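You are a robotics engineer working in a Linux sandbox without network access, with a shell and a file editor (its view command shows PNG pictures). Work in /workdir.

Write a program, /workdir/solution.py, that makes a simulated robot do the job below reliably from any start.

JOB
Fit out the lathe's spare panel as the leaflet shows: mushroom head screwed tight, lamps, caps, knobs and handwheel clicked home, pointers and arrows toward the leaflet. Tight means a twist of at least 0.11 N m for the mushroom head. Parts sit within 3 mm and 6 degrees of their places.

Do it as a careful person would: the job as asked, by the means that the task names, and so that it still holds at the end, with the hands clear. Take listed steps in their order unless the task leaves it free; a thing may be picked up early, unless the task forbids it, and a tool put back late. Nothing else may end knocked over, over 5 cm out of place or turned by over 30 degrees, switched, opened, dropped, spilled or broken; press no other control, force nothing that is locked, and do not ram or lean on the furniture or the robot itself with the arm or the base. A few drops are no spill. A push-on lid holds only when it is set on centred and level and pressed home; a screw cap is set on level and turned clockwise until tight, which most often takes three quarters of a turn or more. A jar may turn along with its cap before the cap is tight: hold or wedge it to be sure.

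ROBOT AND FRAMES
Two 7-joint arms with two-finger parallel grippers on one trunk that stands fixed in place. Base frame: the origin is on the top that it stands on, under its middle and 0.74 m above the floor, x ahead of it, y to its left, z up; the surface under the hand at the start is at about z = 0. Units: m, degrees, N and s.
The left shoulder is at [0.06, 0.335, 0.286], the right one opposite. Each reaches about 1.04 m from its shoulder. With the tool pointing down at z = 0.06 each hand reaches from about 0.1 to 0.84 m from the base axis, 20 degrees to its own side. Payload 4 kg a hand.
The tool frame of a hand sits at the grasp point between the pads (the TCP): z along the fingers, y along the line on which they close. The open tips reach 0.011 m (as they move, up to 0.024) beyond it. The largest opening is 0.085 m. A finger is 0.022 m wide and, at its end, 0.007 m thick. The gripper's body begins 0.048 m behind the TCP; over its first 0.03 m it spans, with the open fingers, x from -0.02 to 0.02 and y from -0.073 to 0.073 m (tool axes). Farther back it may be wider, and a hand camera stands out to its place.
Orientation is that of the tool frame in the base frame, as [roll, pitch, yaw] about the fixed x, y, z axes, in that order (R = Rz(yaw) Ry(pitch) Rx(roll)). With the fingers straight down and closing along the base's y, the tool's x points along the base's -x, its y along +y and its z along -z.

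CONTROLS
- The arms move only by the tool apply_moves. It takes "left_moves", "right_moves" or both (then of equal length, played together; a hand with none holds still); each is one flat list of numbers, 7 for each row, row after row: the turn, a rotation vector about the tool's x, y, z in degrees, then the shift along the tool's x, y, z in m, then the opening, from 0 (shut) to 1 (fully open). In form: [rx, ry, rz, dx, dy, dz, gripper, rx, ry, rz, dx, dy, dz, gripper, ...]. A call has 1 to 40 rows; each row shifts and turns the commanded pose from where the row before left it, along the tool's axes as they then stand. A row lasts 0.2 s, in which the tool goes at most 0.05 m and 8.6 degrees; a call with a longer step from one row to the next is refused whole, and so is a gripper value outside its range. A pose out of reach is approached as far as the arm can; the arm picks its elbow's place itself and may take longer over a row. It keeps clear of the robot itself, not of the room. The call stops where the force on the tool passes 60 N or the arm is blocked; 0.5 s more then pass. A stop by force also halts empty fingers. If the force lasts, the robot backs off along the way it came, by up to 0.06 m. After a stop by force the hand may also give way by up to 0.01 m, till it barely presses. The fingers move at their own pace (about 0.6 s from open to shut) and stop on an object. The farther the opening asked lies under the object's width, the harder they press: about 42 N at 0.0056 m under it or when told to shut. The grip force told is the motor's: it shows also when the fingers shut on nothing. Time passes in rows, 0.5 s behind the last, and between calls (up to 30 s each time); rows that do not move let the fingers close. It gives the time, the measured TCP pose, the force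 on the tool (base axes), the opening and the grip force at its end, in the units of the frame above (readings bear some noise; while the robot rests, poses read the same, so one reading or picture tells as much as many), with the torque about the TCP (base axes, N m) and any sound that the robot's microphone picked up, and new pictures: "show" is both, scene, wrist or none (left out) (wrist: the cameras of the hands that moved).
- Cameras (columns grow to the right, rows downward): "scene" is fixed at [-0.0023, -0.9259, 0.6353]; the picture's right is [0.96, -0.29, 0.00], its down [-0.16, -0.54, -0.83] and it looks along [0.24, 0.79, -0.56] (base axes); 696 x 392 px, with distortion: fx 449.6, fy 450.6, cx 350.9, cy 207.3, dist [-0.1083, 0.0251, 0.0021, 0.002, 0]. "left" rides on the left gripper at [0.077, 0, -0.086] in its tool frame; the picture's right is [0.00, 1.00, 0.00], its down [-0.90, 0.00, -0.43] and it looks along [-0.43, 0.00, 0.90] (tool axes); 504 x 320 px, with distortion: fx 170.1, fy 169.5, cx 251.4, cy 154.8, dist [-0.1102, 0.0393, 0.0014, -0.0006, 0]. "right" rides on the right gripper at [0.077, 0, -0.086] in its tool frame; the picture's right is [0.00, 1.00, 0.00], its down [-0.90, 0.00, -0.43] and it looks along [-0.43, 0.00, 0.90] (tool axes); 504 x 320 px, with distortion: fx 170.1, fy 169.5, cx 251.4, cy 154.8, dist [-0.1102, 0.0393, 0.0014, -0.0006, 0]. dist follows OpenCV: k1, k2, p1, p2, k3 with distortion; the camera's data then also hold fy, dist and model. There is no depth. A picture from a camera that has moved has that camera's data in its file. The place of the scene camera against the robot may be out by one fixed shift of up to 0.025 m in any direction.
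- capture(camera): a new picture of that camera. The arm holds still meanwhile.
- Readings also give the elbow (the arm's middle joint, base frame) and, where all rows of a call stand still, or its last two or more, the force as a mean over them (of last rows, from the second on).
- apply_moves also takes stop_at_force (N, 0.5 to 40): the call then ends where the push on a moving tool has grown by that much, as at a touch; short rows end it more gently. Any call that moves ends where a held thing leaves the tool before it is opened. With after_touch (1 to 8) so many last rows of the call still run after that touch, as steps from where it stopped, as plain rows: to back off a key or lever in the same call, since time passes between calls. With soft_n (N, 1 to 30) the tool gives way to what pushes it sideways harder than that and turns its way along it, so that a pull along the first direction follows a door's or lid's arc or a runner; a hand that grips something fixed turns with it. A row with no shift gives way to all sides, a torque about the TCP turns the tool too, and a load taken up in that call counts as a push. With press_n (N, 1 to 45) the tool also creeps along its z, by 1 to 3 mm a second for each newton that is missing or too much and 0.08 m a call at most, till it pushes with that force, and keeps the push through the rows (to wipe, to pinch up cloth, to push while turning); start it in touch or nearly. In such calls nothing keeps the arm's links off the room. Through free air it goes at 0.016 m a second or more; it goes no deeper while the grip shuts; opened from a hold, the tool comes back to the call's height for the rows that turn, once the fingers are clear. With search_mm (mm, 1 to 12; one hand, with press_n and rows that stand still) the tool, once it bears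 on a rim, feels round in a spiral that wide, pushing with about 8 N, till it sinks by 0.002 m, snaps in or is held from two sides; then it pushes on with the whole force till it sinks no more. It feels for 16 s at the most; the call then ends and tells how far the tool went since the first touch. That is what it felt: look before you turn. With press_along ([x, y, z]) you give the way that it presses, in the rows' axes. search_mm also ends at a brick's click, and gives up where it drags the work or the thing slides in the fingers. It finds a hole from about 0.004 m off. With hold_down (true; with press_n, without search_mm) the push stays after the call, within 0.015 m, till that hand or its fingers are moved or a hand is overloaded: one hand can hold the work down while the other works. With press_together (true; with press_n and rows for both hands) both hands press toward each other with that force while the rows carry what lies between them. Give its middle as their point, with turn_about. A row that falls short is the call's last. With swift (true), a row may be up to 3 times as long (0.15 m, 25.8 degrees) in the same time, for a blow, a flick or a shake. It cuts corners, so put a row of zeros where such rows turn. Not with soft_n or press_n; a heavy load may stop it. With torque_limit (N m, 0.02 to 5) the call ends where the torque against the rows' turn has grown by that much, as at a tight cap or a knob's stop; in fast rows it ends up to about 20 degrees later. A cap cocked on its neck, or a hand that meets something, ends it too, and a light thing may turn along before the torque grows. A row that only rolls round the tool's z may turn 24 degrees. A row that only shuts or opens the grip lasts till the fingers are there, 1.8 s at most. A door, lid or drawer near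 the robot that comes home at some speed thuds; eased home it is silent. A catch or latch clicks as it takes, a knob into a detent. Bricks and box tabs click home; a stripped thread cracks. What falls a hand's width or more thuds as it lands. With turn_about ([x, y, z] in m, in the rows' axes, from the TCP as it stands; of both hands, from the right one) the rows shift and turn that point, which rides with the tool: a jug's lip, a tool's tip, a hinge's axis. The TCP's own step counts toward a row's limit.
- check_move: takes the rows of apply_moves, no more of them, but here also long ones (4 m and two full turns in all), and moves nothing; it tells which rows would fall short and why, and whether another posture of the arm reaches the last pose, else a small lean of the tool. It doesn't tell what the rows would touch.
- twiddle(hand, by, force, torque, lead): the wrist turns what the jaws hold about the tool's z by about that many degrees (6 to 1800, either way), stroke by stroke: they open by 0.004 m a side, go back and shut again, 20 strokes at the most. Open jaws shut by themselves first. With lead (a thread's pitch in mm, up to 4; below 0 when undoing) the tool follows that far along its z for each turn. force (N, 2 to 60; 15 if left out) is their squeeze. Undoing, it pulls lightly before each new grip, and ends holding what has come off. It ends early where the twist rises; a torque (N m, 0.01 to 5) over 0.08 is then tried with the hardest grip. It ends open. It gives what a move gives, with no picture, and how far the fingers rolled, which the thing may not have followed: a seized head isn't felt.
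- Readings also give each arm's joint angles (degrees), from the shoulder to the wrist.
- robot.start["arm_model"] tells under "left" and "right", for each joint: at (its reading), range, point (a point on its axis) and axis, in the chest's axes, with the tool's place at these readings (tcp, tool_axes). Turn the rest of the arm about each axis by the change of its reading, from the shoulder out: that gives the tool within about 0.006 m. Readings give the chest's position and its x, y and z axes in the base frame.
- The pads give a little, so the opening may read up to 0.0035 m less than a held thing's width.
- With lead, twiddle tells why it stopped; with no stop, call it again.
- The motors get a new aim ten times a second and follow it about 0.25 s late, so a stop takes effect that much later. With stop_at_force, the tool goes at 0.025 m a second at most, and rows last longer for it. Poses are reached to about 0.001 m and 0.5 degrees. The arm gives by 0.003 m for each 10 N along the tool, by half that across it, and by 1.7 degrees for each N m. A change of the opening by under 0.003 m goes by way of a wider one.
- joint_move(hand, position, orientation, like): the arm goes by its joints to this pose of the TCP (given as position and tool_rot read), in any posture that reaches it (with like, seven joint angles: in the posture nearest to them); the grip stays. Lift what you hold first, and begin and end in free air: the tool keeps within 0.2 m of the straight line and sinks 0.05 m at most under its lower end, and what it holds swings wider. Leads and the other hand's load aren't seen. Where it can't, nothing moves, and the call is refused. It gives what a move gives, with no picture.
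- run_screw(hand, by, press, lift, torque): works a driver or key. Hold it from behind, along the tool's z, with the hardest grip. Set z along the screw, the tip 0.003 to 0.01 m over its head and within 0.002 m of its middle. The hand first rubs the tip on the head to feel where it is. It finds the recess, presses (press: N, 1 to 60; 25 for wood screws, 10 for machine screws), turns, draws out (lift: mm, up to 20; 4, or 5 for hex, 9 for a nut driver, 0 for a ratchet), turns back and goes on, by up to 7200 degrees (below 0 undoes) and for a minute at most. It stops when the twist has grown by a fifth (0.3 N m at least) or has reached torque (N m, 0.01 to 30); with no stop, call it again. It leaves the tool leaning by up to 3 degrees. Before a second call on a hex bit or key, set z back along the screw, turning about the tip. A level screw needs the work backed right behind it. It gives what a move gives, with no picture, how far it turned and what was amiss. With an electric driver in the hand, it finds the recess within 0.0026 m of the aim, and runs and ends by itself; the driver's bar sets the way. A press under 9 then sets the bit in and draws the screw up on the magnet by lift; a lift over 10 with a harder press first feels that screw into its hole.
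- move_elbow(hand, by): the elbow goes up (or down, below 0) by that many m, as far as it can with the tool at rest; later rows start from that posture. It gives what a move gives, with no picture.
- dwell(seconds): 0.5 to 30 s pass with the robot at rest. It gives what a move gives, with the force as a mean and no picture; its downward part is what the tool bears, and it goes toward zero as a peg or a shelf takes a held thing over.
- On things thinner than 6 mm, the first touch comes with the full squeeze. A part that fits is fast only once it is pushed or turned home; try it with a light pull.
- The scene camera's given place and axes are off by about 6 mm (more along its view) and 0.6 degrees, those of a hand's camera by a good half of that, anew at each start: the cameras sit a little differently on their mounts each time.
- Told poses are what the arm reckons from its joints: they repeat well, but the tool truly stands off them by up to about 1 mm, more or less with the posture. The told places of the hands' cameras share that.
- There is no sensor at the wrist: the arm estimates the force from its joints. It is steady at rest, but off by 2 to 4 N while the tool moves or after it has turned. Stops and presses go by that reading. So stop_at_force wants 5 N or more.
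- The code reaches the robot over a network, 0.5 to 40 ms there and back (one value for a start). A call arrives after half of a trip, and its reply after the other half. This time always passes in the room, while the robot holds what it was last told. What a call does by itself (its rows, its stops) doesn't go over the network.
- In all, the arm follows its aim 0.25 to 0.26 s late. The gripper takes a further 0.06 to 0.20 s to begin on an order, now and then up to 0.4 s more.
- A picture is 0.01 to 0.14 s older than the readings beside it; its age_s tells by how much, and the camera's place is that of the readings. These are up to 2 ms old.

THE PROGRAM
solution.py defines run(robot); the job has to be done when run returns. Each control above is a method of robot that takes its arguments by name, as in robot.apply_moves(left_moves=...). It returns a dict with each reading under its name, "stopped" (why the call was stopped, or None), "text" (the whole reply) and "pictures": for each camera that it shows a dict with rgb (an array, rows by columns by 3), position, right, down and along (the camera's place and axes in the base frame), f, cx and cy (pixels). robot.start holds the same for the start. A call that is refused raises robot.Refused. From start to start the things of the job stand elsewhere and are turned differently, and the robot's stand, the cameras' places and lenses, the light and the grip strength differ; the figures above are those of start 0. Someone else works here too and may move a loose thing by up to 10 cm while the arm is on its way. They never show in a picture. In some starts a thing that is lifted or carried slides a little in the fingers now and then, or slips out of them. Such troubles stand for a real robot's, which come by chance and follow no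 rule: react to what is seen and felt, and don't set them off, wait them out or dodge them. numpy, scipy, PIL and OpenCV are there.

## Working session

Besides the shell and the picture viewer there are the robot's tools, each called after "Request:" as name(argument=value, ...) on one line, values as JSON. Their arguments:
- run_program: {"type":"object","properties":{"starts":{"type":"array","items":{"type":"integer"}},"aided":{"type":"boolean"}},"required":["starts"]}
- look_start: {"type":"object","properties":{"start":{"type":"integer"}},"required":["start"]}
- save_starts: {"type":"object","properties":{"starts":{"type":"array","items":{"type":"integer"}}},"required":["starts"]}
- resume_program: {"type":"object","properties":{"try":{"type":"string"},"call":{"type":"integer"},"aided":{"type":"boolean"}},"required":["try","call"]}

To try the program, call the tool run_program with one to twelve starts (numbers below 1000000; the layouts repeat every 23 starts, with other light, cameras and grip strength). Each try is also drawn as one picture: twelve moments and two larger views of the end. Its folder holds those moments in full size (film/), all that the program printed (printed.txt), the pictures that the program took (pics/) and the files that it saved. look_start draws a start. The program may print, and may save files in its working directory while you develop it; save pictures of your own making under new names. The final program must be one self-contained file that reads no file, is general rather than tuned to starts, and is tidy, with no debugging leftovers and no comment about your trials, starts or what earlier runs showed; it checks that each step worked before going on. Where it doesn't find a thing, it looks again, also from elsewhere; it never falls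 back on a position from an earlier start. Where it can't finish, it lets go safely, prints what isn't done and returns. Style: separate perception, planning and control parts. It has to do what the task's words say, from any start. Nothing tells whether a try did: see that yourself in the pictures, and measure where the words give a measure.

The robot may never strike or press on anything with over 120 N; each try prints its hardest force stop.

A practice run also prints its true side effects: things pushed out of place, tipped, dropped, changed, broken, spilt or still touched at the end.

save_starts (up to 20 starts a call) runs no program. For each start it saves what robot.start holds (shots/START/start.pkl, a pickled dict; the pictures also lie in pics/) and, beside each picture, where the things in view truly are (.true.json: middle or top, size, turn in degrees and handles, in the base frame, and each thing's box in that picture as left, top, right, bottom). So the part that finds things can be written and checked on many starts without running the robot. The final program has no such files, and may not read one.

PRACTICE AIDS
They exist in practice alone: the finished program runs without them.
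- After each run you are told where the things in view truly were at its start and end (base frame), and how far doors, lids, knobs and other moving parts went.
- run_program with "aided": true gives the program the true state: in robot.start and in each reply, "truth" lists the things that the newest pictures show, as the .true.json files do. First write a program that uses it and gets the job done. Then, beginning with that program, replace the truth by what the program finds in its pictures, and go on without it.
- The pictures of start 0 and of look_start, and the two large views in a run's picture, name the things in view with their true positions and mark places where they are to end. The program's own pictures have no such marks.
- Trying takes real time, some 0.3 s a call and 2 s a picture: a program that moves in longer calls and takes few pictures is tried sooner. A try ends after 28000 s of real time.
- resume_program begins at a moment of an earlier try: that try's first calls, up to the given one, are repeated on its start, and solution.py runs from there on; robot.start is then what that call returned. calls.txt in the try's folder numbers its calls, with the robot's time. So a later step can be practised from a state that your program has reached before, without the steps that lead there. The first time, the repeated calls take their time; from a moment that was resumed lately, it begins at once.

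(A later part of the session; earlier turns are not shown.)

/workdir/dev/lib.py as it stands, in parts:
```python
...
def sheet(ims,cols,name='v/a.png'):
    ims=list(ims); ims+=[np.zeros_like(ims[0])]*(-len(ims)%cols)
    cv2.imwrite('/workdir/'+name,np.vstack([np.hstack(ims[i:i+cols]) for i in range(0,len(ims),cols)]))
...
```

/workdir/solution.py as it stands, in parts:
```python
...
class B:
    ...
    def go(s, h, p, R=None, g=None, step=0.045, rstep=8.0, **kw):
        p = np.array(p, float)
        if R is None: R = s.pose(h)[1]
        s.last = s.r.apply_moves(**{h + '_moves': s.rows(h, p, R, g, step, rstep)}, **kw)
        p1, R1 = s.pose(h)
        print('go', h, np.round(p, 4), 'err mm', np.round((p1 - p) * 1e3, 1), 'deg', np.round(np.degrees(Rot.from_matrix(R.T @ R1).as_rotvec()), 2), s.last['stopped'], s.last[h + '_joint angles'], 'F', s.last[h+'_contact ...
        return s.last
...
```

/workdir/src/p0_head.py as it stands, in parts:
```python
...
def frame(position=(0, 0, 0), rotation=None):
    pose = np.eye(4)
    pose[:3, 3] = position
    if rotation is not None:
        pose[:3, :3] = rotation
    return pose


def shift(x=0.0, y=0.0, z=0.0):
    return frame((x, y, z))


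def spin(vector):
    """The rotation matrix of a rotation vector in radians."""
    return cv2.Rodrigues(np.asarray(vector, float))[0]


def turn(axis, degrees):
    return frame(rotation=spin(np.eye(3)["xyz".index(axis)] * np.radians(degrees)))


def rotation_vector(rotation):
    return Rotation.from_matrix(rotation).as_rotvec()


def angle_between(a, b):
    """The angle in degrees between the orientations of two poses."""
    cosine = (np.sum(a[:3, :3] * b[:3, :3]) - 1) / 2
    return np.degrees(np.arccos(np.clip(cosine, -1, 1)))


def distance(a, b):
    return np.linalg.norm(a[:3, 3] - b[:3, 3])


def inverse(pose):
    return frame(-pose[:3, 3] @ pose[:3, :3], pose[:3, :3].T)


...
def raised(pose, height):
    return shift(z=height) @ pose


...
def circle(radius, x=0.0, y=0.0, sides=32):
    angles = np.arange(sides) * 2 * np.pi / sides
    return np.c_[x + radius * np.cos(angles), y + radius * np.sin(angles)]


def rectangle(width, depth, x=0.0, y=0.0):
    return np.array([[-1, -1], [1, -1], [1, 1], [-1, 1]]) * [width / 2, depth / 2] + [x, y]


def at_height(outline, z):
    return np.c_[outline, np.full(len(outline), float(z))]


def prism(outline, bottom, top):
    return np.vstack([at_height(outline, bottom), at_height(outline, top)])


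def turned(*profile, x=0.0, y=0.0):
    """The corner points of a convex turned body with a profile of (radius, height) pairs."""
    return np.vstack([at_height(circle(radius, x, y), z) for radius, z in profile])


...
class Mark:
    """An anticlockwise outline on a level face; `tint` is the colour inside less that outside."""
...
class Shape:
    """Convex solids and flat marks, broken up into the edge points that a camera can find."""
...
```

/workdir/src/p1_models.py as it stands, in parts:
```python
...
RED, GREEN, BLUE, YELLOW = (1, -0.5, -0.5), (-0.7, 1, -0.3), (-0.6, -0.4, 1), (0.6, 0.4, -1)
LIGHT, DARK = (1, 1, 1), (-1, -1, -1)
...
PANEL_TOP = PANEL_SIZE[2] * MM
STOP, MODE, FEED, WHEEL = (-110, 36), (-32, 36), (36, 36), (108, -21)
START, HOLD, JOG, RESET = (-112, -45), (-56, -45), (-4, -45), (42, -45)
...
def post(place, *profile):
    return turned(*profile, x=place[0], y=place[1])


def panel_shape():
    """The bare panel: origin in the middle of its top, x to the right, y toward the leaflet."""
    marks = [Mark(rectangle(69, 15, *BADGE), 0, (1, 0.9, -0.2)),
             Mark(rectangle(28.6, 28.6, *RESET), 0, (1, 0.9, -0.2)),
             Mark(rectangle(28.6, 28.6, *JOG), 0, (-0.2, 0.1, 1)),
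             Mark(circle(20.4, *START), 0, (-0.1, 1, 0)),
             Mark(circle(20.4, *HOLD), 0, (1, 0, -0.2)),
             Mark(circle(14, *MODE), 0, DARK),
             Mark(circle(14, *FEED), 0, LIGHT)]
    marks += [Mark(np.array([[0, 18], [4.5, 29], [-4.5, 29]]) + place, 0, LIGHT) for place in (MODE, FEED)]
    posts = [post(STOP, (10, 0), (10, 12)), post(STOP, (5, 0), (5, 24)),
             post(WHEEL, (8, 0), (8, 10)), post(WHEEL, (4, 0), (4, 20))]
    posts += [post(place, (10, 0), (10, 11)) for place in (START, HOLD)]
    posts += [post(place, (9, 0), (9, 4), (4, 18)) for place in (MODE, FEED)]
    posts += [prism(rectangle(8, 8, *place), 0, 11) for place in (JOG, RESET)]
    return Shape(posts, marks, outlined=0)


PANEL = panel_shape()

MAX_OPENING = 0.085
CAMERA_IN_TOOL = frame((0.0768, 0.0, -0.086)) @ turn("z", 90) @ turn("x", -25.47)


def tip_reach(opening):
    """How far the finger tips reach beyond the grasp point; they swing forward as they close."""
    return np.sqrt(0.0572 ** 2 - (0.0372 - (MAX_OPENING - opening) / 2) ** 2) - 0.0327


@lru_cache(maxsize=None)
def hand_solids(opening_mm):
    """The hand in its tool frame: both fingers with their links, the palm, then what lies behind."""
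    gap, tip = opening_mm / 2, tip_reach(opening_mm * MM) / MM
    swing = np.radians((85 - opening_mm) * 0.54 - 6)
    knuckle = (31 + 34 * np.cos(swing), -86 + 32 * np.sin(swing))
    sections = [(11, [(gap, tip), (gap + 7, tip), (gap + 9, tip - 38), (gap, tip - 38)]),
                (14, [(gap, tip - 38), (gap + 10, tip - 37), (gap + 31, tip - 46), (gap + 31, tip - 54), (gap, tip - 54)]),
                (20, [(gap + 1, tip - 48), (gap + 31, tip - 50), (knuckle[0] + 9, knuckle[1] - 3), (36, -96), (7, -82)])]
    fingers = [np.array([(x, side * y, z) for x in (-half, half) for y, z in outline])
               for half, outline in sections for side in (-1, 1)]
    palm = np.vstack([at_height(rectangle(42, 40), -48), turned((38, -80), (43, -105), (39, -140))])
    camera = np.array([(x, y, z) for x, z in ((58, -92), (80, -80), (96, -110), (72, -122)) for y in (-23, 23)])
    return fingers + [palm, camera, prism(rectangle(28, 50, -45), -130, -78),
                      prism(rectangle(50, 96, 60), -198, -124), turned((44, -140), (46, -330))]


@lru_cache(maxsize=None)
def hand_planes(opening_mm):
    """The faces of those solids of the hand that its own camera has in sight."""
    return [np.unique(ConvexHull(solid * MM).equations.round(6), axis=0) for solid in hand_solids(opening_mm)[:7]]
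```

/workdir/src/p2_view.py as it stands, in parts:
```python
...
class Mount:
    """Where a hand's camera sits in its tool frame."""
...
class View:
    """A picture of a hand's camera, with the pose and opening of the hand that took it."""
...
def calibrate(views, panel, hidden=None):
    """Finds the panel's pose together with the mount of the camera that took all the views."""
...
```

View /workdir/v/a.png

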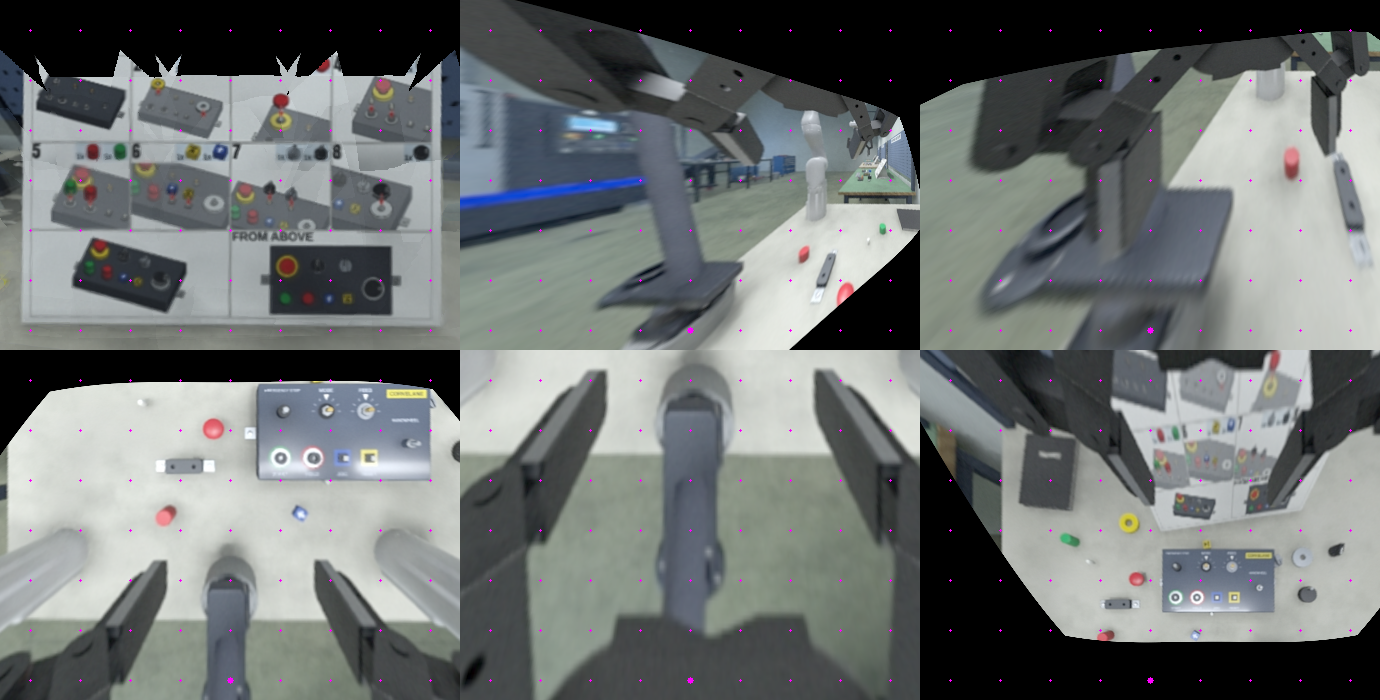

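```bash
cd /workdir; python3 - <<'E'
s=open('src/p1_models.py').read()
s=s.replace("(-110, 36), (-32, 36), (36, 36), (108, -21)","(-108, 34), (-32, 36), (36, 36), (105, -20)")
s=s.replace("post(WHEEL, (8, 0), (8, 10)), post(WHEEL, (4, 0), (4, 20))","post(WHEEL, (8, 0), (8, 12)), post(WHEEL, (4, 0), (4, 22))")
s=s.replace('''PANEL = panel_shape()
''','''PANEL = panel_shape()


@dataclass(frozen=True)
class Hold:
    """A place where the fingers can take a part, in the part's frame and in millimetres."""
    width: float
    bottom: float            # the lowest that the finger tips may come
    top: float               # the top of the band that the pads bear on
    headings: tuple = tuple(range(0, 360, 10))
    squares: bool = False    # whether the pads turn the part square to them
    cost: float = 0.0


@dataclass(frozen=True, eq=False)
class Kind:
    """A sort of part: origin in the middle of its underside, pointer or arrow along y."""
    name: str
    colour: str
    shape: Shape
    holds: tuple
    directed: bool = False
    square: bool = False

    @cached_property
    def radius(self):
        return self.shape.corners[:, 0].max()

    @cached_property
    def height(self):
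        return self.shape.corners[:, 2].max()


def button_cap(colour, tint):
    shape = Shape([turned((15, 0), (15, 28), (14, 29.3))], tint=tint)
    return Kind(f"{colour} button cap", colour, shape, (Hold(30, 10, 28),))


def key_cap(name, colour, tint, marks):
    body = np.vstack([at_height(rectangle(22, 22), 0), at_height(rectangle(21.4, 21.4), 15)])
    hold = Hold(22, 3, 14, (0, 90, 180, 270), squares=True)
    return Kind(name, colour, Shape([body], marks, tint, spacing=1.5), (hold,), directed=True, square=True)


def knob(name, colour, tint, line_tint):
    ridge = np.array([[-6, -15], [6, -15], [6, 8], [1.5, 17], [-1.5, 17], [-6, 8]])
    line = Mark(rectangle(2.8, 17, 0, 6.5), 26, line_tint, weight=2.0)
    shape = Shape([turned((17, 0), (17, 12)), prism(ridge, 5, 26)], [line], tint)
    holds = (Hold(12, 14, 26, (90, 270), squares=True), Hold(34, 2.5, 12, cost=3.0))
    return Kind(name, colour, shape, holds, directed=True)


STOP_COLLAR = Kind("stop collar", "yellow",
                   Shape([turned((28, 0), (28, 9), (27, 10))], [Mark(circle(11.5), 10, BLUE)], YELLOW),
                   (Hold(56, 2, 9),))
SCALE_RING = Kind("scale ring", "grey",
                  Shape([turned((28.8, 0), (28.8, 7.5), (9, 10))], [Mark(circle(9), 10, weight=2.0)]),
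                  (Hold(58, 2, 7.5),))
MUSHROOM = Kind("mushroom head", "red",
                Shape([turned((9, 9), (20, 12), (20, 21), (13, 26), (5, 27.8)), turned((9, 0), (9, 15))], tint=RED),
                (Hold(40, 9, 21),))
LAMP = Kind("pilot lamp", "white",
            Shape([turned((6, 8), (6, 19), (4, 22)), turned((2.8, 0), (2.8, 12))], [Mark(circle(4), 22, LIGHT)]),
            (Hold(12, 10.5, 19),))
GREEN_CAP, RED_CAP = button_cap("green", GREEN), button_cap("red", RED)
JOG_CAP = key_cap("jog key cap", "blue", BLUE, [Mark(
    np.array([[-2.4, -7.5], [2.4, -7.5], [2.4, -0.5], [6.8, -0.5], [0, 8.5], [-6.8, -0.5], [-2.4, -0.5]]),
    15, (1, 0.8, 0.3), weight=2.0)])
RESET_CAP = key_cap("reset key cap", "yellow", YELLOW, [
    Mark(np.array([[-6.5, -7], [6.5, -7], [0, 2.5]]), 15, (-1, -1, 0), weight=2.0),
    Mark(rectangle(15, 3, 0, 5.4), 15, (-1, -1, 0), weight=2.0)])
MODE_KNOB, FEED_KNOB = knob("mode knob", "black", DARK, LIGHT), knob("feed knob", "grey", (0, 0, 0), DARK)
HANDWHEEL = Kind("handwheel", "black",
                 Shape([turned((23.4, 0), (23.4, 16.3)), turned((4, 5), (4, 30), x=16)],
                       [Mark(circle(3.6, 16), 30, LIGHT, weight=2.0)], DARK),
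                 (Hold(48, 4, 16),), directed=True)


@dataclass(frozen=True, eq=False)
class Seat:
    """Where a part goes on the panel; heights are those of its underside, in millimetres."""
    label: str
    kind: Kind
    place: tuple
    entry: float             # where it first meets its post or socket
    home: float
    fixing: str
    covers: "Seat" = None    # the seat that must be filled first, since this part closes it off

    def pose(self, panel, height=None):
        return panel @ frame(np.r_[self.place, self.home if height is None else height] * MM)


def leaflet_steps():
    collar = Seat("stop collar", STOP_COLLAR, STOP, 25, 0, "lay")
    ring = Seat("scale ring", SCALE_RING, WHEEL, 23, 0, "lay")
    start_lamp = Seat("START lamp", LAMP, START, 11, 3, "click")
    hold_lamp = Seat("HOLD lamp", LAMP, HOLD, 11, 3, "click")
    return [collar, ring,
            Seat("mushroom head", MUSHROOM, STOP, 25, 12, "screw", collar),
            start_lamp, hold_lamp,
            Seat("START cap", GREEN_CAP, START, 25, 1, "click", start_lamp),
            Seat("HOLD cap", RED_CAP, HOLD, 25, 1, "click", hold_lamp),
            Seat("JOG key cap", JOG_CAP, JOG, 11, 2, "click"),
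            Seat("RESET key cap", RESET_CAP, RESET, 11, 2, "click"),
            Seat("MODE knob", MODE_KNOB, MODE, 18, 4, "click"),
            Seat("FEED knob", FEED_KNOB, FEED, 18, 4, "click"),
            Seat("handwheel", HANDWHEEL, WHEEL, 23, 12, "click", ring)]


SEATS = leaflet_steps()

LEAFLET_FACE = shift(y=-0.099) @ turn("x", 60)
LEAFLET_SHEET = (420, 306)
''')
open('src/p1_models.py','w').write(s)
E
cat > src/p5_control.py <<'E'

# ======================================================================================
# Control
# ======================================================================================

class Setback(Exception):
    """A step did not work out; the job looks again and has another go."""


class Hand:
    """One arm of the robot: its readings, its camera and its basic moves."""

    def __init__(self, robot, side, readings):
        self.robot, self.side, self.readings = robot, side, readings
        self.mount = Mount()
        self.aim = self.tool
        self.grip = self.opening
        self.sounds = ""

    def read(self, name):
        return np.asarray(self.readings[f"{self.side}_{name}"], float)

    @property
    def tool(self):
        return frame(self.read("position"), Rotation.from_euler("xyz", self.read("tool_rot"), degrees=True).as_matrix())

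    @property
    def joints(self):
        return np.radians(self.read("joint angles"))

    @property
    def opening(self):
        return float(np.clip(self.read("opening"), 0.0, MAX_OPENING))

    @property
    def force(self):
        return self.read("contact_force")

    def call(self, control, **arguments):
        reply = getattr(self.robot, control)(**arguments)
        self.readings.update(reply)
        return reply

    def rows(self, poses):
        """The rows that lead from the commanded pose through the poses."""
        numbers = []
        for before, after in zip([self.aim] + poses, poses):
            step = inverse(before) @ after
            numbers += [*np.degrees(rotation_vector(step[:3, :3])), *step[:3, 3], self.grip / MAX_OPENING]
        return {f"{self.side}_moves": [float(number) for number in numbers]}

    def play(self, poses, **options):
        """Goes through the poses, a row for each; gives the reason if it was stopped."""
        for first in range(0, len(poses), 40):
            stretch = poses[first:first + 40]
            stopped = self.call("apply_moves", **self.rows(stretch), **options)["stopped"]
            self.aim = stretch[-1]
            if stopped or "press_n" in options or "soft_n" in options:
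                self.aim = self.tool
            if stopped:
                return stopped
        return None

    def move(self, goal, step=0.02, rest=3, **options):
        """Goes straight to the goal and rests there for some rows."""
        return self.play(straight(self.aim, goal, step) + [goal] * rest, **options)

    def set_fingers(self, opening):
        self.grip = float(np.clip(opening, 0.0, MAX_OPENING))
        self.play([self.aim] * 3)

    def look(self):
        picture = self.robot.capture(camera=self.side)["pictures"][self.side]
        return View(picture, self.tool, self.opening, self.mount)


def straight(start, goal, step, degrees=7.0):
    """The poses after `start` on the straight way to `goal`."""
    vector = rotation_vector(start[:3, :3].T @ goal[:3, :3])
    count = int(np.ceil(max(distance(start, goal) / step, angle_between(start, goal) / degrees, 1)))
    return [frame(start[:3, 3] + share * (goal[:3, 3] - start[:3, 3]), start[:3, :3] @ spin(share * vector))
            for share in np.arange(1, count + 1) / count]

E
cat > dev/devhook.py <<'E'

# ---- development harness (not part of the solution) ----
import pickle as _pk, builtins as _bi, time as _tm
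_logf=open('log.txt','w')
def log(*a):
    _bi.print(*a,file=_logf,flush=True)
np.set_printoptions(precision=2,suppress=True,linewidth=170)
def show(T): return np.r_[T[:3,3]*1e3,np.degrees(rotation_vector(T[:3,:3]))]
class _Spy:
    KNOWN=('stopped','text','time','pictures','truth','chest','left_','right_','taken','joints allow')
    def __init__(s,r): s.r=r; s.start=r.start; s.Refused=r.Refused; s.n=0; s.truth=r.start.get('truth'); s.last=r.start
    def __getattr__(s,name):
        def f(**kw):
            s.n+=1
            side=kw.get('hand') or kw.get('camera') or ('left' if 'left_moves' in kw else 'right')
            opts={k:(np.round(v,3).tolist() if not isinstance(v,(str,bool)) else v) for k,v in kw.items() if not k.endswith('_moves') and k not in('hand','camera')}
            try: r=getattr(s.r,name)(**kw)
            except Exception as e:
                log(f'#{s.n}',name,side,opts,'REFUSED',e); raise
            if r.get('truth'): s.truth=r['truth']
            extra={k:v for k,v in r.items() if not any(w in k for w in s.KNOWN)}
            extra.update({k:v for k,v in r.items() if k.startswith(side+'_') and k[len(side)+1:] not in('position','tool_rot','contact_force','moment','opening','grip_force','joint angles','elbow','mean force')})
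            if 'time' in r:
                s.last=r
                log(f"#{s.n} {r['time']} {name[:5]} {side[0]} n{len(kw.get(side+'_moves',[]))//7}",opts or '',np.array(r[side+'_position'])*1e3,r[side+'_tool_rot'],'F',r.get(side+'_mean force',r[side+'_contact_force']),'Mz',r[side+'_moment'][2],'w',round(r[side+'_opening']*1e3,1),np.round(r[side+'_joint angles']).astype(int).tolist(),'STOP '+r['stopped'] if r['stopped'] else '',extra or '')
            elif name!='capture' and 'every row' not in r['text']: log(f'#{s.n}',name,r['text'][:300])
            return r
        return f
_viewf=open('views.pkl','wb'); _nv=[0]
_look=Hand.look
def _look2(self):
    v=_look(self); v.index=_nv[0]; _nv[0]+=1
    _pk.dump(dict(pic=dict(rgb=v.rgb.astype(np.uint8),f=v.focal[0],fy=v.focal[1],cx=v.centre[0]+.5,cy=v.centre[1]+.5,dist=v.distortion),tool=v.tool,opening=v.opening,side=self.side,mount=self.mount.pose,truth=self.robot.truth,call=self.robot.n),_viewf); _viewf.flush()
    log(f'#{self.robot.n} view',v.index,self.side)
    return v
Hand.look=_look2
E
cat > dev/e5.py <<'E'
DOWN=turn('x',180)
def run(robot):
    robot=_Spy(robot); rd=dict(robot.start); H={s:Hand(robot,s,rd) for s in HANDS}
    panel=frame((.2944,-.2002,.045))@turn('z',-90)
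    D=lambda x,y,z,a:frame((x,y,z))@turn('z',a)@DOWN
    L,R=H['left'],H['right']
    def pick(h,x,y,a,hold):
        w=hold.width*MM; z=hold.bottom*MM+tip_reach(w); h.grip=min(w+.016,.085)
        h.move(D(x,y,.13,a),.045,0); h.move(D(x,y,.075,a)); h.look(); h.move(D(x,y,z,a),.01); h.look(); h.set_fingers(0); h.move(D(x,y,.13,a)); h.look(); return z
    def put(h,seat,z,a,off=(0,0)):
        log('=====',seat.label,'zero at TCP z',round((z+.045)*1e3,1))
        x,y=seat.pose(panel)[:2,3]+np.array(off)*MM
        h.move(D(x,y,.13,a),.04,0); h.move(D(x,y,z+.045+(seat.entry+5)*MM,a),.01); h.look()
        h.move(D(x,y,z+.045+(seat.home-4)*MM,a),.002,0,stop_at_force=6); h.call('dwell',seconds=.5)
    def press(h,*fs):
        for f in fs: h.play([h.aim]*8,press_n=f)
    def pull(h):
        h.play([h.aim]*5,press_n=1); h.move(raised(h.aim,.0015),.001)
    def leave(h):
        h.set_fingers(h.opening+.012); h.look(); T=h.tool; T[2,3]=.13; h.move(T); h.look()
        log([(t['name'],t['centre'],t['yaw'],t['tilt'],t['foot_top_z']) for t in robot.truth if .04<t['centre'][2]<.12])
    R.move(D(.25,-.55,.33,90),.045); L.move(D(.42,.17,.25,-100),.045)
    for a in (-170,-90,0,60): L.move(D(.29,-.17,.13,a),.045); L.look()
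    L.move(D(.35,0,.15,-60),.045)
    z=pick(L,.4685,.061,-90,STOP_COLLAR.holds[0]); put(L,SEATS[0],z,-90); leave(L)
    z=pick(L,.302,.032,-90,MUSHROOM.holds[0]); put(L,SEATS[2],z,-90); L.play([L.aim]*5,press_n=8,search_mm=3); L.look()
    for i in range(3): L.call('twiddle',hand='left',by=360,force=20,torque=.16,lead=1.5); log([(t['centre'],t['yaw'],t['tilt'],t['foot_top_z']) for t in robot.truth if 'mush' in t['name']])
    L.aim=L.tool; leave(L)
    z=pick(L,.353,.169,-90,LAMP.holds[0]); put(L,SEATS[3],z,-90); press(L,8,12,16,22); pull(L); leave(L)
    z=pick(L,.416,.227,-90,GREEN_CAP.holds[0]); put(L,SEATS[5],z,-90); press(L,8,12,16,22,30); pull(L); leave(L)
    z=pick(L,.138,-.135,-32,JOG_CAP.holds[0]); put(L,SEATS[7],z,-90); press(L,8,12,16,22,30); pull(L); leave(L)
    z=pick(L,.4035,-.168,7,RESET_CAP.holds[0]); put(L,SEATS[8],z,90,(1.5,1)); L.play([L.aim]*5,press_n=20,search_mm=4); pull(L); leave(L)
    L.move(D(.35,.3,.3,0),.045)
    z=pick(R,.3683,-.4493,90,SCALE_RING.holds[0]); put(R,SEATS[1],z,90); leave(R)
    z=pick(R,.3873,-.5466,-11,MODE_KNOB.holds[0]); R.move(D(.35,-.35,.13,90),.04); put(R,SEATS[9],z,180); press(R,8,12,16,22,30); pull(R); leave(R)
    z=pick(R,.2591,-.4621,95,HANDWHEEL.holds[0]); put(R,SEATS[11],z,0); press(R,8,12,16,22,30); pull(R); leave(R)
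E
cat src/p0* src/p1* src/p2* src/p5* dev/devhook.py dev/e5.py > solution.py
```

```text
(no output)
```

Request:
run_program(starts=[0], aided=true)

```text
start 0: the program ran to its end; ended at 323 s after 208 calls; force stops 0; side effects: none; picture: runs/008_start0/film.png
truly, at the start (base frame, m): stop collar middle [0.469, 0.061, 0.005], turned -146.0 degrees; scale ring middle [0.368, -0.449, 0.005], turned 178.0 degrees; mushroom head middle [0.302, 0.032, 0.014], turned 161.0 degrees; pilot lamp middle [0.353, 0.169, 0.011], turned -171.0 degrees; button cap middle [0.416, 0.227, 0.015], turned -103.0 degrees; pilot lamp middle [0.204, -0.182, 0.011], turned -9.0 degrees; button cap middle [0.137, 0.123, 0.015], turned 76.0 degrees; mode knob middle [0.387, -0.547, 0.013], turned 79.0 degrees; feed knob middle [0.356, -0.371, 0.013], turned 116.0 degrees; jog key cap middle [0.138, -0.135, 0.008], turned -32.0 degrees; reset key cap middle [0.404, -0.168, 0.008], turned -173.0 degrees; handwheel middle [0.259, -0.462, 0.015], turned 5.0 degrees; leaflet middle [0.572, -0.225, 0.133], turned -81.0 degrees; notebook middle [0.62, 0.3, 0.007], turned -96.0 degrees
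truly, at the end (base frame, m): stop collar middle [0.328, -0.092, 0.05], turned -146.0 degrees; scale ring middle [0.275, -0.305, 0.05], turned 178.0 degrees; mushroom head middle [0.241, -0.022, 0.014], turned 162.0 degrees; button cap middle [0.25, -0.088, 0.062], turned -103.0 degrees; pilot lamp middle [0.204, -0.182, 0.011], turned -9.0 degrees; button cap middle [0.137, 0.123, 0.015], turned 76.0 degrees; mode knob middle [0.331, -0.168, 0.062], turned -90.0 degrees; feed knob middle [0.356, -0.371, 0.013], turned 116.0 degrees; jog key cap middle [0.25, -0.196, 0.056], turned -90.0 degrees; reset key cap middle [0.25, -0.242, 0.056], turned -91.0 degrees; handwheel middle [0.275, -0.305, 0.072], turned -90.0 degrees; leaflet middle [0.572, -0.225, 0.133], turned -81.0 degrees; notebook middle [0.62, 0.3, 0.007], turned -96.0 degrees
```

```bash
cd /workdir; d=$(ls -d runs/* | tail -1); grep -A1 "=====\|press_n\|STOP\|twidd\|sound" $d/log.txt | grep -v "^--\|view\| 1[23][09]\.[0-9 ]\]" | sed -E 's/ \[-?[0-9]+(, -?[0-9]+){6}\]//; s/stopped in row//; s/the force on the tool changed by as much as was asked//; s/; the commanded pose now lies.*got//; s/apply //' | cut -c1-420
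```

```text
===== stop collar zero at TCP z 66.8
#20 36.5 l n6  [328.2 -92.1 128.9] [-179.9, 0.1, -90.0] F [-2.5, 0.0, 2.8] Mz -0.24 w 54.9  
#23 42.2 l n17 {'stop_at_force': 6} [328.5 -92.2  66.4] [-179.9, 0.1, -90.0] F [-3.3, 1.5, 2.9] Mz -0.06 w 54.9 STOP  17 (left hand):  
#24 43.2 dwell r n0 {'seconds': 0.5} [ 249.2 -550.8  329.6] [180.0, 0.2, 89.9] F [2.26, -1.45, 0.69] Mz -0.14 w 85.2  
===== mushroom head zero at TCP z 76.6
#40 60.9 l n11 {'stop_at_force': 6} [328.7 -92.4  93.6] [-179.9, 0.1, -90.0] F [2.1, -1.8, 0.8] Mz 0.1 w 0.0 STOP  10 (left hand):  
#41 61.9 dwell r n0 {'seconds': 0.5} [ 249.2 -550.8  329.6] [180.0, 0.2, 89.9] F [1.73, -3.13, 1.47] Mz -0.23 w 85.2  
#42 79.0 l n5 {'press_n': 8, 'search_mm': 3} [333.1 -92.1  93.5] [179.9, 0.0, -90.0] F [-2.13, 0.22, 6.98] Mz 0.01 w 0.0  {'the left tool went since the first touch': [0.0043, 0.0006, 0.0]}
#44 81.0 twidd l n0 {'by': 360, 'force': 20, 'torque': 0.16, 'lead': 1.5} [333.  -92.1  93.6] [180.0, -0.1, -89.9] F [-0.31, -2.22, 0.59] Mz -0.06 w 0.0 STOP the jaws are shut, and hold nothing {'fingers rolled': 0.0, 'strokes': 0}
[([0.241, -0.022, 0.014], 162.0, 0, [0.0, 0.028])]
#45 83.0 twidd l n0 {'by': 360, 'force': 20, 'torque': 0.16, 'lead': 1.5} [333.  -92.1  93.6] [180.0, -0.1, -89.9] F [-0.2, -2.3, -0.08] Mz -0.05 w 0.0 STOP the jaws are shut, and hold nothing {'fingers rolled': 0.0, 'strokes': 0}
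[([0.241, -0.022, 0.014], 162.0, 0, [0.0, 0.028])]
#46 85.0 twidd l n0 {'by': 360, 'force': 20, 'torque': 0.16, 'lead': 1.5} [333.  -92.1  93.6] [180.0, -0.1, -89.9] F [-0.02, -2.52, -0.43] Mz -0.07 w 0.0 STOP the jaws are shut, and hold nothing {'fingers rolled': 0.0, 'strokes': 0}
[([0.241, -0.022, 0.014], 162.0, 0, [0.0, 0.028])]
===== START lamp zero at TCP z 80.0
#62 104.5 l n9 {'stop_at_force': 6} [249.9 -87.3  86.9] [-180.0, -0.1, -89.9] F [-1.2, -0.6, -2.2] Mz 0.11 w 12.0 STOP  7 (left hand):  
#63 105.5 dwell r n0 {'seconds': 0.5} [ 249.2 -550.8  329.6] [180.0, 0.2, 89.9] F [2.59, -3.46, -0.39] Mz -0.03 w 85.2  
#64 107.5 l n8 {'press_n': 8} [250.1 -87.4  82.7] [-179.9, -0.1, -89.9] F [-2.22, 3.38, 5.43] Mz 0.12 w 12.0  {'heard': 'snap'}
#65 109.7 l n8 {'press_n': 12} [250.1 -87.4  82.7] [-179.9, -0.1, -89.9] F [-2.25, 5.16, 11.65] Mz 0.13 w 12.0  
#66 111.8 l n8 {'press_n': 16} [250.1 -87.4  82.6] [-179.9, -0.1, -90.0] F [-2.4, 6.15, 15.76] Mz 0.16 w 12.0  
#67 113.8 l n8 {'press_n': 22} [250.1 -87.4  82.5] [-179.9, -0.1, -90.0] F [-3.42, 8.14, 21.31] Mz 0.19 w 12.0  
#68 115.3 l n5 {'press_n': 1} [250.1 -87.4  82.7] [-180.0, -0.1, -89.9] F [-2.22, 2.98, 3.14] Mz 0.23 w 12.0  
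#69 116.8 l n5  [250.2 -87.4  82.7] [-180.0, -0.1, -89.9] F [-1.46, 1.46, -1.1] Mz 0.23 w 12.0  
===== START cap zero at TCP z 78.7
#82 133.4 l n9  [249.  -88.1 127.9] [180.0, 0.0, -90.3] F [-1.8, 1.4, -0.1] Mz -0.23 w 30.0  
#85 139.2 l n17 {'stop_at_force': 6} [250.  -87.9  79.2] [180.0, 0.0, -90.3] F [3.7, 0.8, -3.1] Mz -0.21 w 30.0 STOP  17 (left hand):  {'heard': 'snap'}
#86 140.2 dwell r n0 {'seconds': 0.5} [ 249.2 -550.8  329.6] [180.0, 0.2, 89.9] F [2.84, -2.59, 0.82] Mz -0.08 w 85.2  
#87 142.2 l n8 {'press_n': 8} [250.  -87.8  79.2] [-179.8, 0.0, -90.3] F [3.33, 3.36, 8.07] Mz -0.23 w 30.0  
#88 144.3 l n8 {'press_n': 12} [250.  -87.8  79.2] [-179.7, -0.1, -90.3] F [1.54, 2.53, 11.62] Mz -0.18 w 30.0  
#89 146.4 l n8 {'press_n': 16} [250.  -87.8  79.2] [-179.6, 0.0, -90.3] F [0.3, 3.26, 15.34] Mz -0.01 w 30.0  
#90 148.6 l n8 {'press_n': 22} [250.  -87.8  79.1] [-179.7, 0.0, -90.3] F [-0.56, 4.76, 21.62] Mz 0.08 w 30.0  
#91 150.7 l n8 {'press_n': 30} [250.  -87.7  79.1] [-179.7, 0.0, -90.3] F [-1.53, 6.02, 29.5] Mz 0.05 w 30.0  
#92 152.2 l n5 {'press_n': 1} [250.  -87.7  79.1] [-179.9, 0.0, -90.3] F [1.69, -1.02, 4.19] Mz 0.02 w 30.0  
#93 153.7 l n5  [250.  -87.7  79. ] [-180.0, 0.0, -90.3] F [1.81, -0.49, 0.84] Mz -0.1 w 30.0  
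===== JOG key cap zero at TCP z 72.2
#106 168.9 l n9  [ 249.  -195.2  126.3] [179.7, -0.1, -89.8] F [1.4, 0.1, -2.6] Mz -0.07 w 21.9  
#109 172.8 l n9 {'stop_at_force': 6} [ 249.8 -195.5   79.1] [179.8, -0.1, -89.7] F [-0.1, 0.5, 1.5] Mz 0.05 w 21.9 STOP  7 (left hand):  
#110 173.8 dwell r n0 {'seconds': 0.5} [ 249.2 -550.8  329.6] [180.0, 0.2, 89.9] F [2.15, -3.82, 0.19] Mz -0.15 w 85.2  
#111 176.0 l n8 {'press_n': 8} [ 249.8 -195.3   73.6] [179.9, -0.2, -89.7] F [1.05, 2.81, 4.79] Mz 0.07 w 21.9  
#112 178.1 l n8 {'press_n': 12} [ 250.3 -195.2   72.7] [-179.9, 0.1, -89.7] F [1.09, 4.19, 11.05] Mz 0.03 w 21.9  {'heard': 'snap'}
#113 180.2 l n8 {'press_n': 16} [ 250.3 -195.2   72.7] [-179.9, 0.0, -89.7] F [0.98, 5.23, 15.84] Mz 0.02 w 21.9  
#114 182.3 l n8 {'press_n': 22} [ 250.3 -195.4   72.7] [-179.8, 0.3, -89.7] F [-0.19, 8.17, 21.66] Mz -0.03 w 21.9  
#115 184.4 l n8 {'press_n': 30} [ 250.3 -195.4   72.6] [179.9, 0.4, -89.6] F [-0.02, 11.48, 29.21] Mz 0.04 w 21.9  
#116 185.9 l n5 {'press_n': 1} [ 250.3 -195.4   72.6] [180.0, 0.4, -89.6] F [3.68, 2.77, 5.55] Mz 0.05 w 21.9  
#117 187.4 l n5  [ 250.2 -195.5   72.6] [-179.9, 0.5, -89.6] F [3.5, -0.55, -1.6] Mz 0.11 w 21.9  
===== RESET key cap zero at TCP z 72.2
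#133 209.2 l n9 {'stop_at_force': 6} [ 250.  -243.1   76.8] [-179.9, 0.6, 89.7] F [-0.5, 1.4, 0.6] Mz 0.16 w 21.9 STOP  9 (left hand):  
#134 210.2 dwell r n0 {'seconds': 0.5} [ 249.2 -550.8  329.6] [180.0, 0.2, 89.9] F [1.43, -2.16, -0.71] Mz -0.1 w 85.2  
#135 216.7 l n5 {'press_n': 20, 'search_mm': 4} [ 249.9 -243.5   75.7] [-179.9, 0.3, 89.8] F [0.19, 0.75, 7.53] Mz -0.15 w 21.9 STOP  5 (left hand): it sank and bears again, or is held from two sides; the commanded pose is now the measured one {'the left tool went since the first touch': [0.0002, -0.0005, -0.0011], 'heard': 'snap'}
#136 218.2 l n5 {'press_n': 1} [ 249.9 -243.5   75.6] [180.0, 0.3, 89.8] F [-1.11, 0.76, 0.92] Mz -0.07 w 21.9  
#137 219.7 l n5  [ 249.9 -243.5   75.6] [-179.9, 0.3, 89.8] F [-2.15, -0.7, -1.96] Mz -0.07 w 21.9  
===== scale ring zero at TCP z 66.4
#154 243.2 r n16 {'stop_at_force': 6} [ 274.6 -306.8   72.5] [179.8, 0.1, 89.7] F [-0.5, -0.1, -1.2] Mz 0.0 w 57.9 STOP  13 (right hand):  
#155 244.2 dwell r n0 {'seconds': 0.5} [ 274.6 -306.9   72.5] [179.8, 0.1, 89.8] F [-0.76, 0.0, -1.27] Mz 0.04 w 57.9  
===== MODE knob zero at TCP z 83.5
#172 269.7 r n12 {'stop_at_force': 6} [ 330.  -167.6   88.8] [-179.8, 0.0, -179.8] F [1.2, -2.9, -1.0] Mz -0.1 w 12.0 STOP  12 (right hand):  {'heard': 'snap'}
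#173 270.7 dwell r n0 {'seconds': 0.5} [ 330.  -167.6   88.8] [-179.8, 0.0, -179.8] F [1.18, -3.07, -0.99] Mz -0.1 w 12.0  
#174 272.8 r n8 {'press_n': 8} [ 330.  -167.5   88.8] [-179.7, 0.0, -179.8] F [0.26, -3.97, 7.46] Mz -0.15 w 12.0  
#175 274.9 r n8 {'press_n': 12} [ 330.  -167.6   88.8] [-179.8, 0.1, -179.8] F [-0.46, -3.31, 11.23] Mz -0.07 w 12.0  
#176 277.0 r n8 {'press_n': 16} [ 330.  -167.5   88.8] [-179.7, 0.0, -179.8] F [-1.51, -3.7, 15.4] Mz -0.08 w 12.0  
#177 279.1 r n8 {'press_n': 22} [ 330.  -167.6   88.7] [-179.8, 0.1, -179.8] F [-2.08, -3.29, 21.58] Mz -0.11 w 12.0  
#178 281.2 r n8 {'press_n': 30} [ 330.  -167.5   88.7] [-179.8, 0.1, -179.8] F [-2.61, -4.89, 29.4] Mz -0.11 w 12.0  
#179 282.7 r n5 {'press_n': 1} [ 330.  -167.6   88.8] [-179.8, 0.0, -179.8] F [0.01, -2.35, 3.66] Mz -0.11 w 12.0  
#180 284.2 r n5  [ 330.  -167.6   88.8] [-179.8, 0.0, -179.8] F [0.68, -1.86, -3.19] Mz -0.08 w 12.0  
===== handwheel zero at TCP z 70.4
#196 305.7 r n10 {'stop_at_force': 6} [ 275.4 -304.6   82.2] [179.8, 0.0, -0.1] F [0.6, 0.7, -0.4] Mz 0.09 w 48.0 STOP  10 (right hand):  {'heard': 'snap'}
#197 306.7 dwell r n0 {'seconds': 0.5} [ 275.3 -304.6   82.2] [179.7, -0.1, -0.1] F [2.38, 1.56, -1.21] Mz -0.02 w 48.0  
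#198 308.8 r n8 {'press_n': 8} [ 275.3 -304.6   82.2] [179.7, -0.1, -0.1] F [1.88, 0.98, 8.02] Mz -0.04 w 48.0  
#199 310.9 r n8 {'press_n': 12} [ 275.3 -304.6   82.2] [179.7, -0.2, -0.1] F [1.08, 0.66, 11.46] Mz -0.08 w 48.0  
#200 313.0 r n8 {'press_n': 16} [ 275.3 -304.6   82.2] [179.7, -0.2, -0.1] F [0.81, 0.15, 15.23] Mz -0.1 w 48.0  
#201 315.1 r n8 {'press_n': 22} [ 275.3 -304.6   82.2] [179.8, -0.1, -0.1] F [-0.46, -0.25, 21.86] Mz -0.12 w 48.0  
#202 317.2 r n8 {'press_n': 30} [ 275.4 -304.9   81.3] [179.8, -0.1, -0.2] F [-1.47, -0.21, 28.52] Mz 0.13 w 48.0  
#203 318.7 r n5 {'press_n': 1} [ 275.5 -304.9   81.3] [179.8, -0.1, -0.2] F [1.21, 2.27, 3.71] Mz 0.05 w 48.0  
#204 320.2 r n5  [ 275.4 -304.9   81.3] [179.7, -0.1, -0.1] F [2.28, 2.64, -0.17] Mz 0.04 w 48.0  
```

```bash
cd /workdir; d=$(ls -d runs/* | tail -1); grep "^#\(7[89]\|80\|10[234]\|12[678]\) " $d/log.txt | cut -c1-120; tail -1 $d/log.txt; cat >> dev/lib.py <<'E'
def loadviews(run,own=True):
    run=glob.glob(f'/workdir/runs/{run}*')[0]
    out=[]; f=open(run+'/views.pkl','rb'); M={h:Mount() for h in HANDS}
    while True:
        try: d=pickle.load(f)
        except Exception: break
        v=View(d['pic'],d['tool'],d['opening'],M[d['side']]); v.side=d['side']; v.truth=d['truth']; v.call=d['call']; v.index=len(out); out.append(v)
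        if own: M[d['side']].pose=d['mount']
    return out,M
E
cat > dev/t4.py <<'E'
from dev.lib import *
V,M=loadviews('008')
p,M['right'].pose=pickle.load(open('dev/cal0.pkl','rb'))
q,s=calibrate(V[:4],p); print(show(q),show(M['left'].pose@inverse(CAMERA_IN_TOOL)),s); pickle.dump(M['left'].pose,open('dev/cal0l.pkl','wb'))
print([(v.index,[t['centre'][:2] for t in v.truth if 'mush' in t['name']]) for v in V[:14]])
sheet([V[i].rgb[::-1,::-1,::-1].astype(np.uint8) for i in (9,10,20,22,-3,-1)],3)
E
python3 -m dev.t4
```

```text
#78 view 24 left
#79 128.8 apply l n3  [416.1 226.8  32.4] [-180.0, -0.1, -89.9] F [-1.84, 0.56, -1.64] Mz -0.2 w 30.0 [8, 36, -11, 120, 
#80 130.9 apply l n8  [416.9 226.4 129. ] [-180.0, -0.1, -89.9] F [-1.16, 0.31, -2.57] Mz -0.03 w 30.0 [4, 24, -16, 115,
#102 view 30 left
#103 164.3 apply l n3  [ 137.3 -134.8   24.6] [-179.9, 0.4, -31.8] F [0.31, -1.72, -0.12] Mz -0.07 w 21.9 [79, 44, -2, 1
#104 166.6 apply l n9  [ 137.2 -134.7  127.8] [-179.9, 0.4, -31.8] F [0.56, -1.74, -1.82] Mz -0.32 w 21.9 [78, 33, -3, 9
#126 view 36 left
#127 199.4 apply l n3  [ 402.3 -168.7   27.6] [179.5, 0.3, 6.7] F [0.64, 0.83, -0.52] Mz 0.01 w 22.5 [58, 56, 5, 70, -6,
#128 201.8 apply l n9  [ 402.4 -168.1  129.7] [179.5, 0.3, 6.6] F [-1.24, -0.55, -0.77] Mz -0.06 w 21.9 [58, 48, 6, 65, 
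[('stop collar', [0.328, -0.092, 0.05], -146.0, 0, [0.045, 0.055]), ('scale ring', [0.275, -0.305, 0.05], 178.0, 0, [0.045, 0.055]), ('pilot lamp', [0.25, -0.088, 0.059], -171.0, 0, [0.048, 0.07]), ('button cap', [0.25, -0.088, 0.062], -103.0, 0, [0.047, 0.076]), ('mode knob', [0.331, -0.168, 0.062], -90.0, 0, [0.049, 0.075]), ('jog key cap', [0.25, -0.196, 0.056], -90.0, 0, [0.048, 0.063]), ('reset key cap', [0.25, -0.242, 0.056], -91.0, 0, [0.048, 0.063]), ('handwheel', [0.275, -0.305, 0.072], -90.0, 0, [0.057, 0.087])]
[ 295.24 -200.01   44.85    0.      0.    -89.78] [-1.84  2.16 -1.73  0.11  0.38 -0.03] 0.8439918615549971
[(0, [[0.302, 0.032]]), (1, [[0.302, 0.032]]), (2, [[0.302, 0.032]]), (3, [[0.302, 0.032]]), (4, [[0.302, 0.032]]), (5, [[0.302, 0.032]]), (6, [[0.302, 0.032]]), (7, [[0.302, 0.032]]), (8, [[0.302, 0.032]]), (9, [[0.302, 0.032]]), (10, [[0.241, -0.022]]), (11, [[0.241, -0.022]]), (12, [[0.241, -0.022]]), (13, [[0.241, -0.022]])]
```

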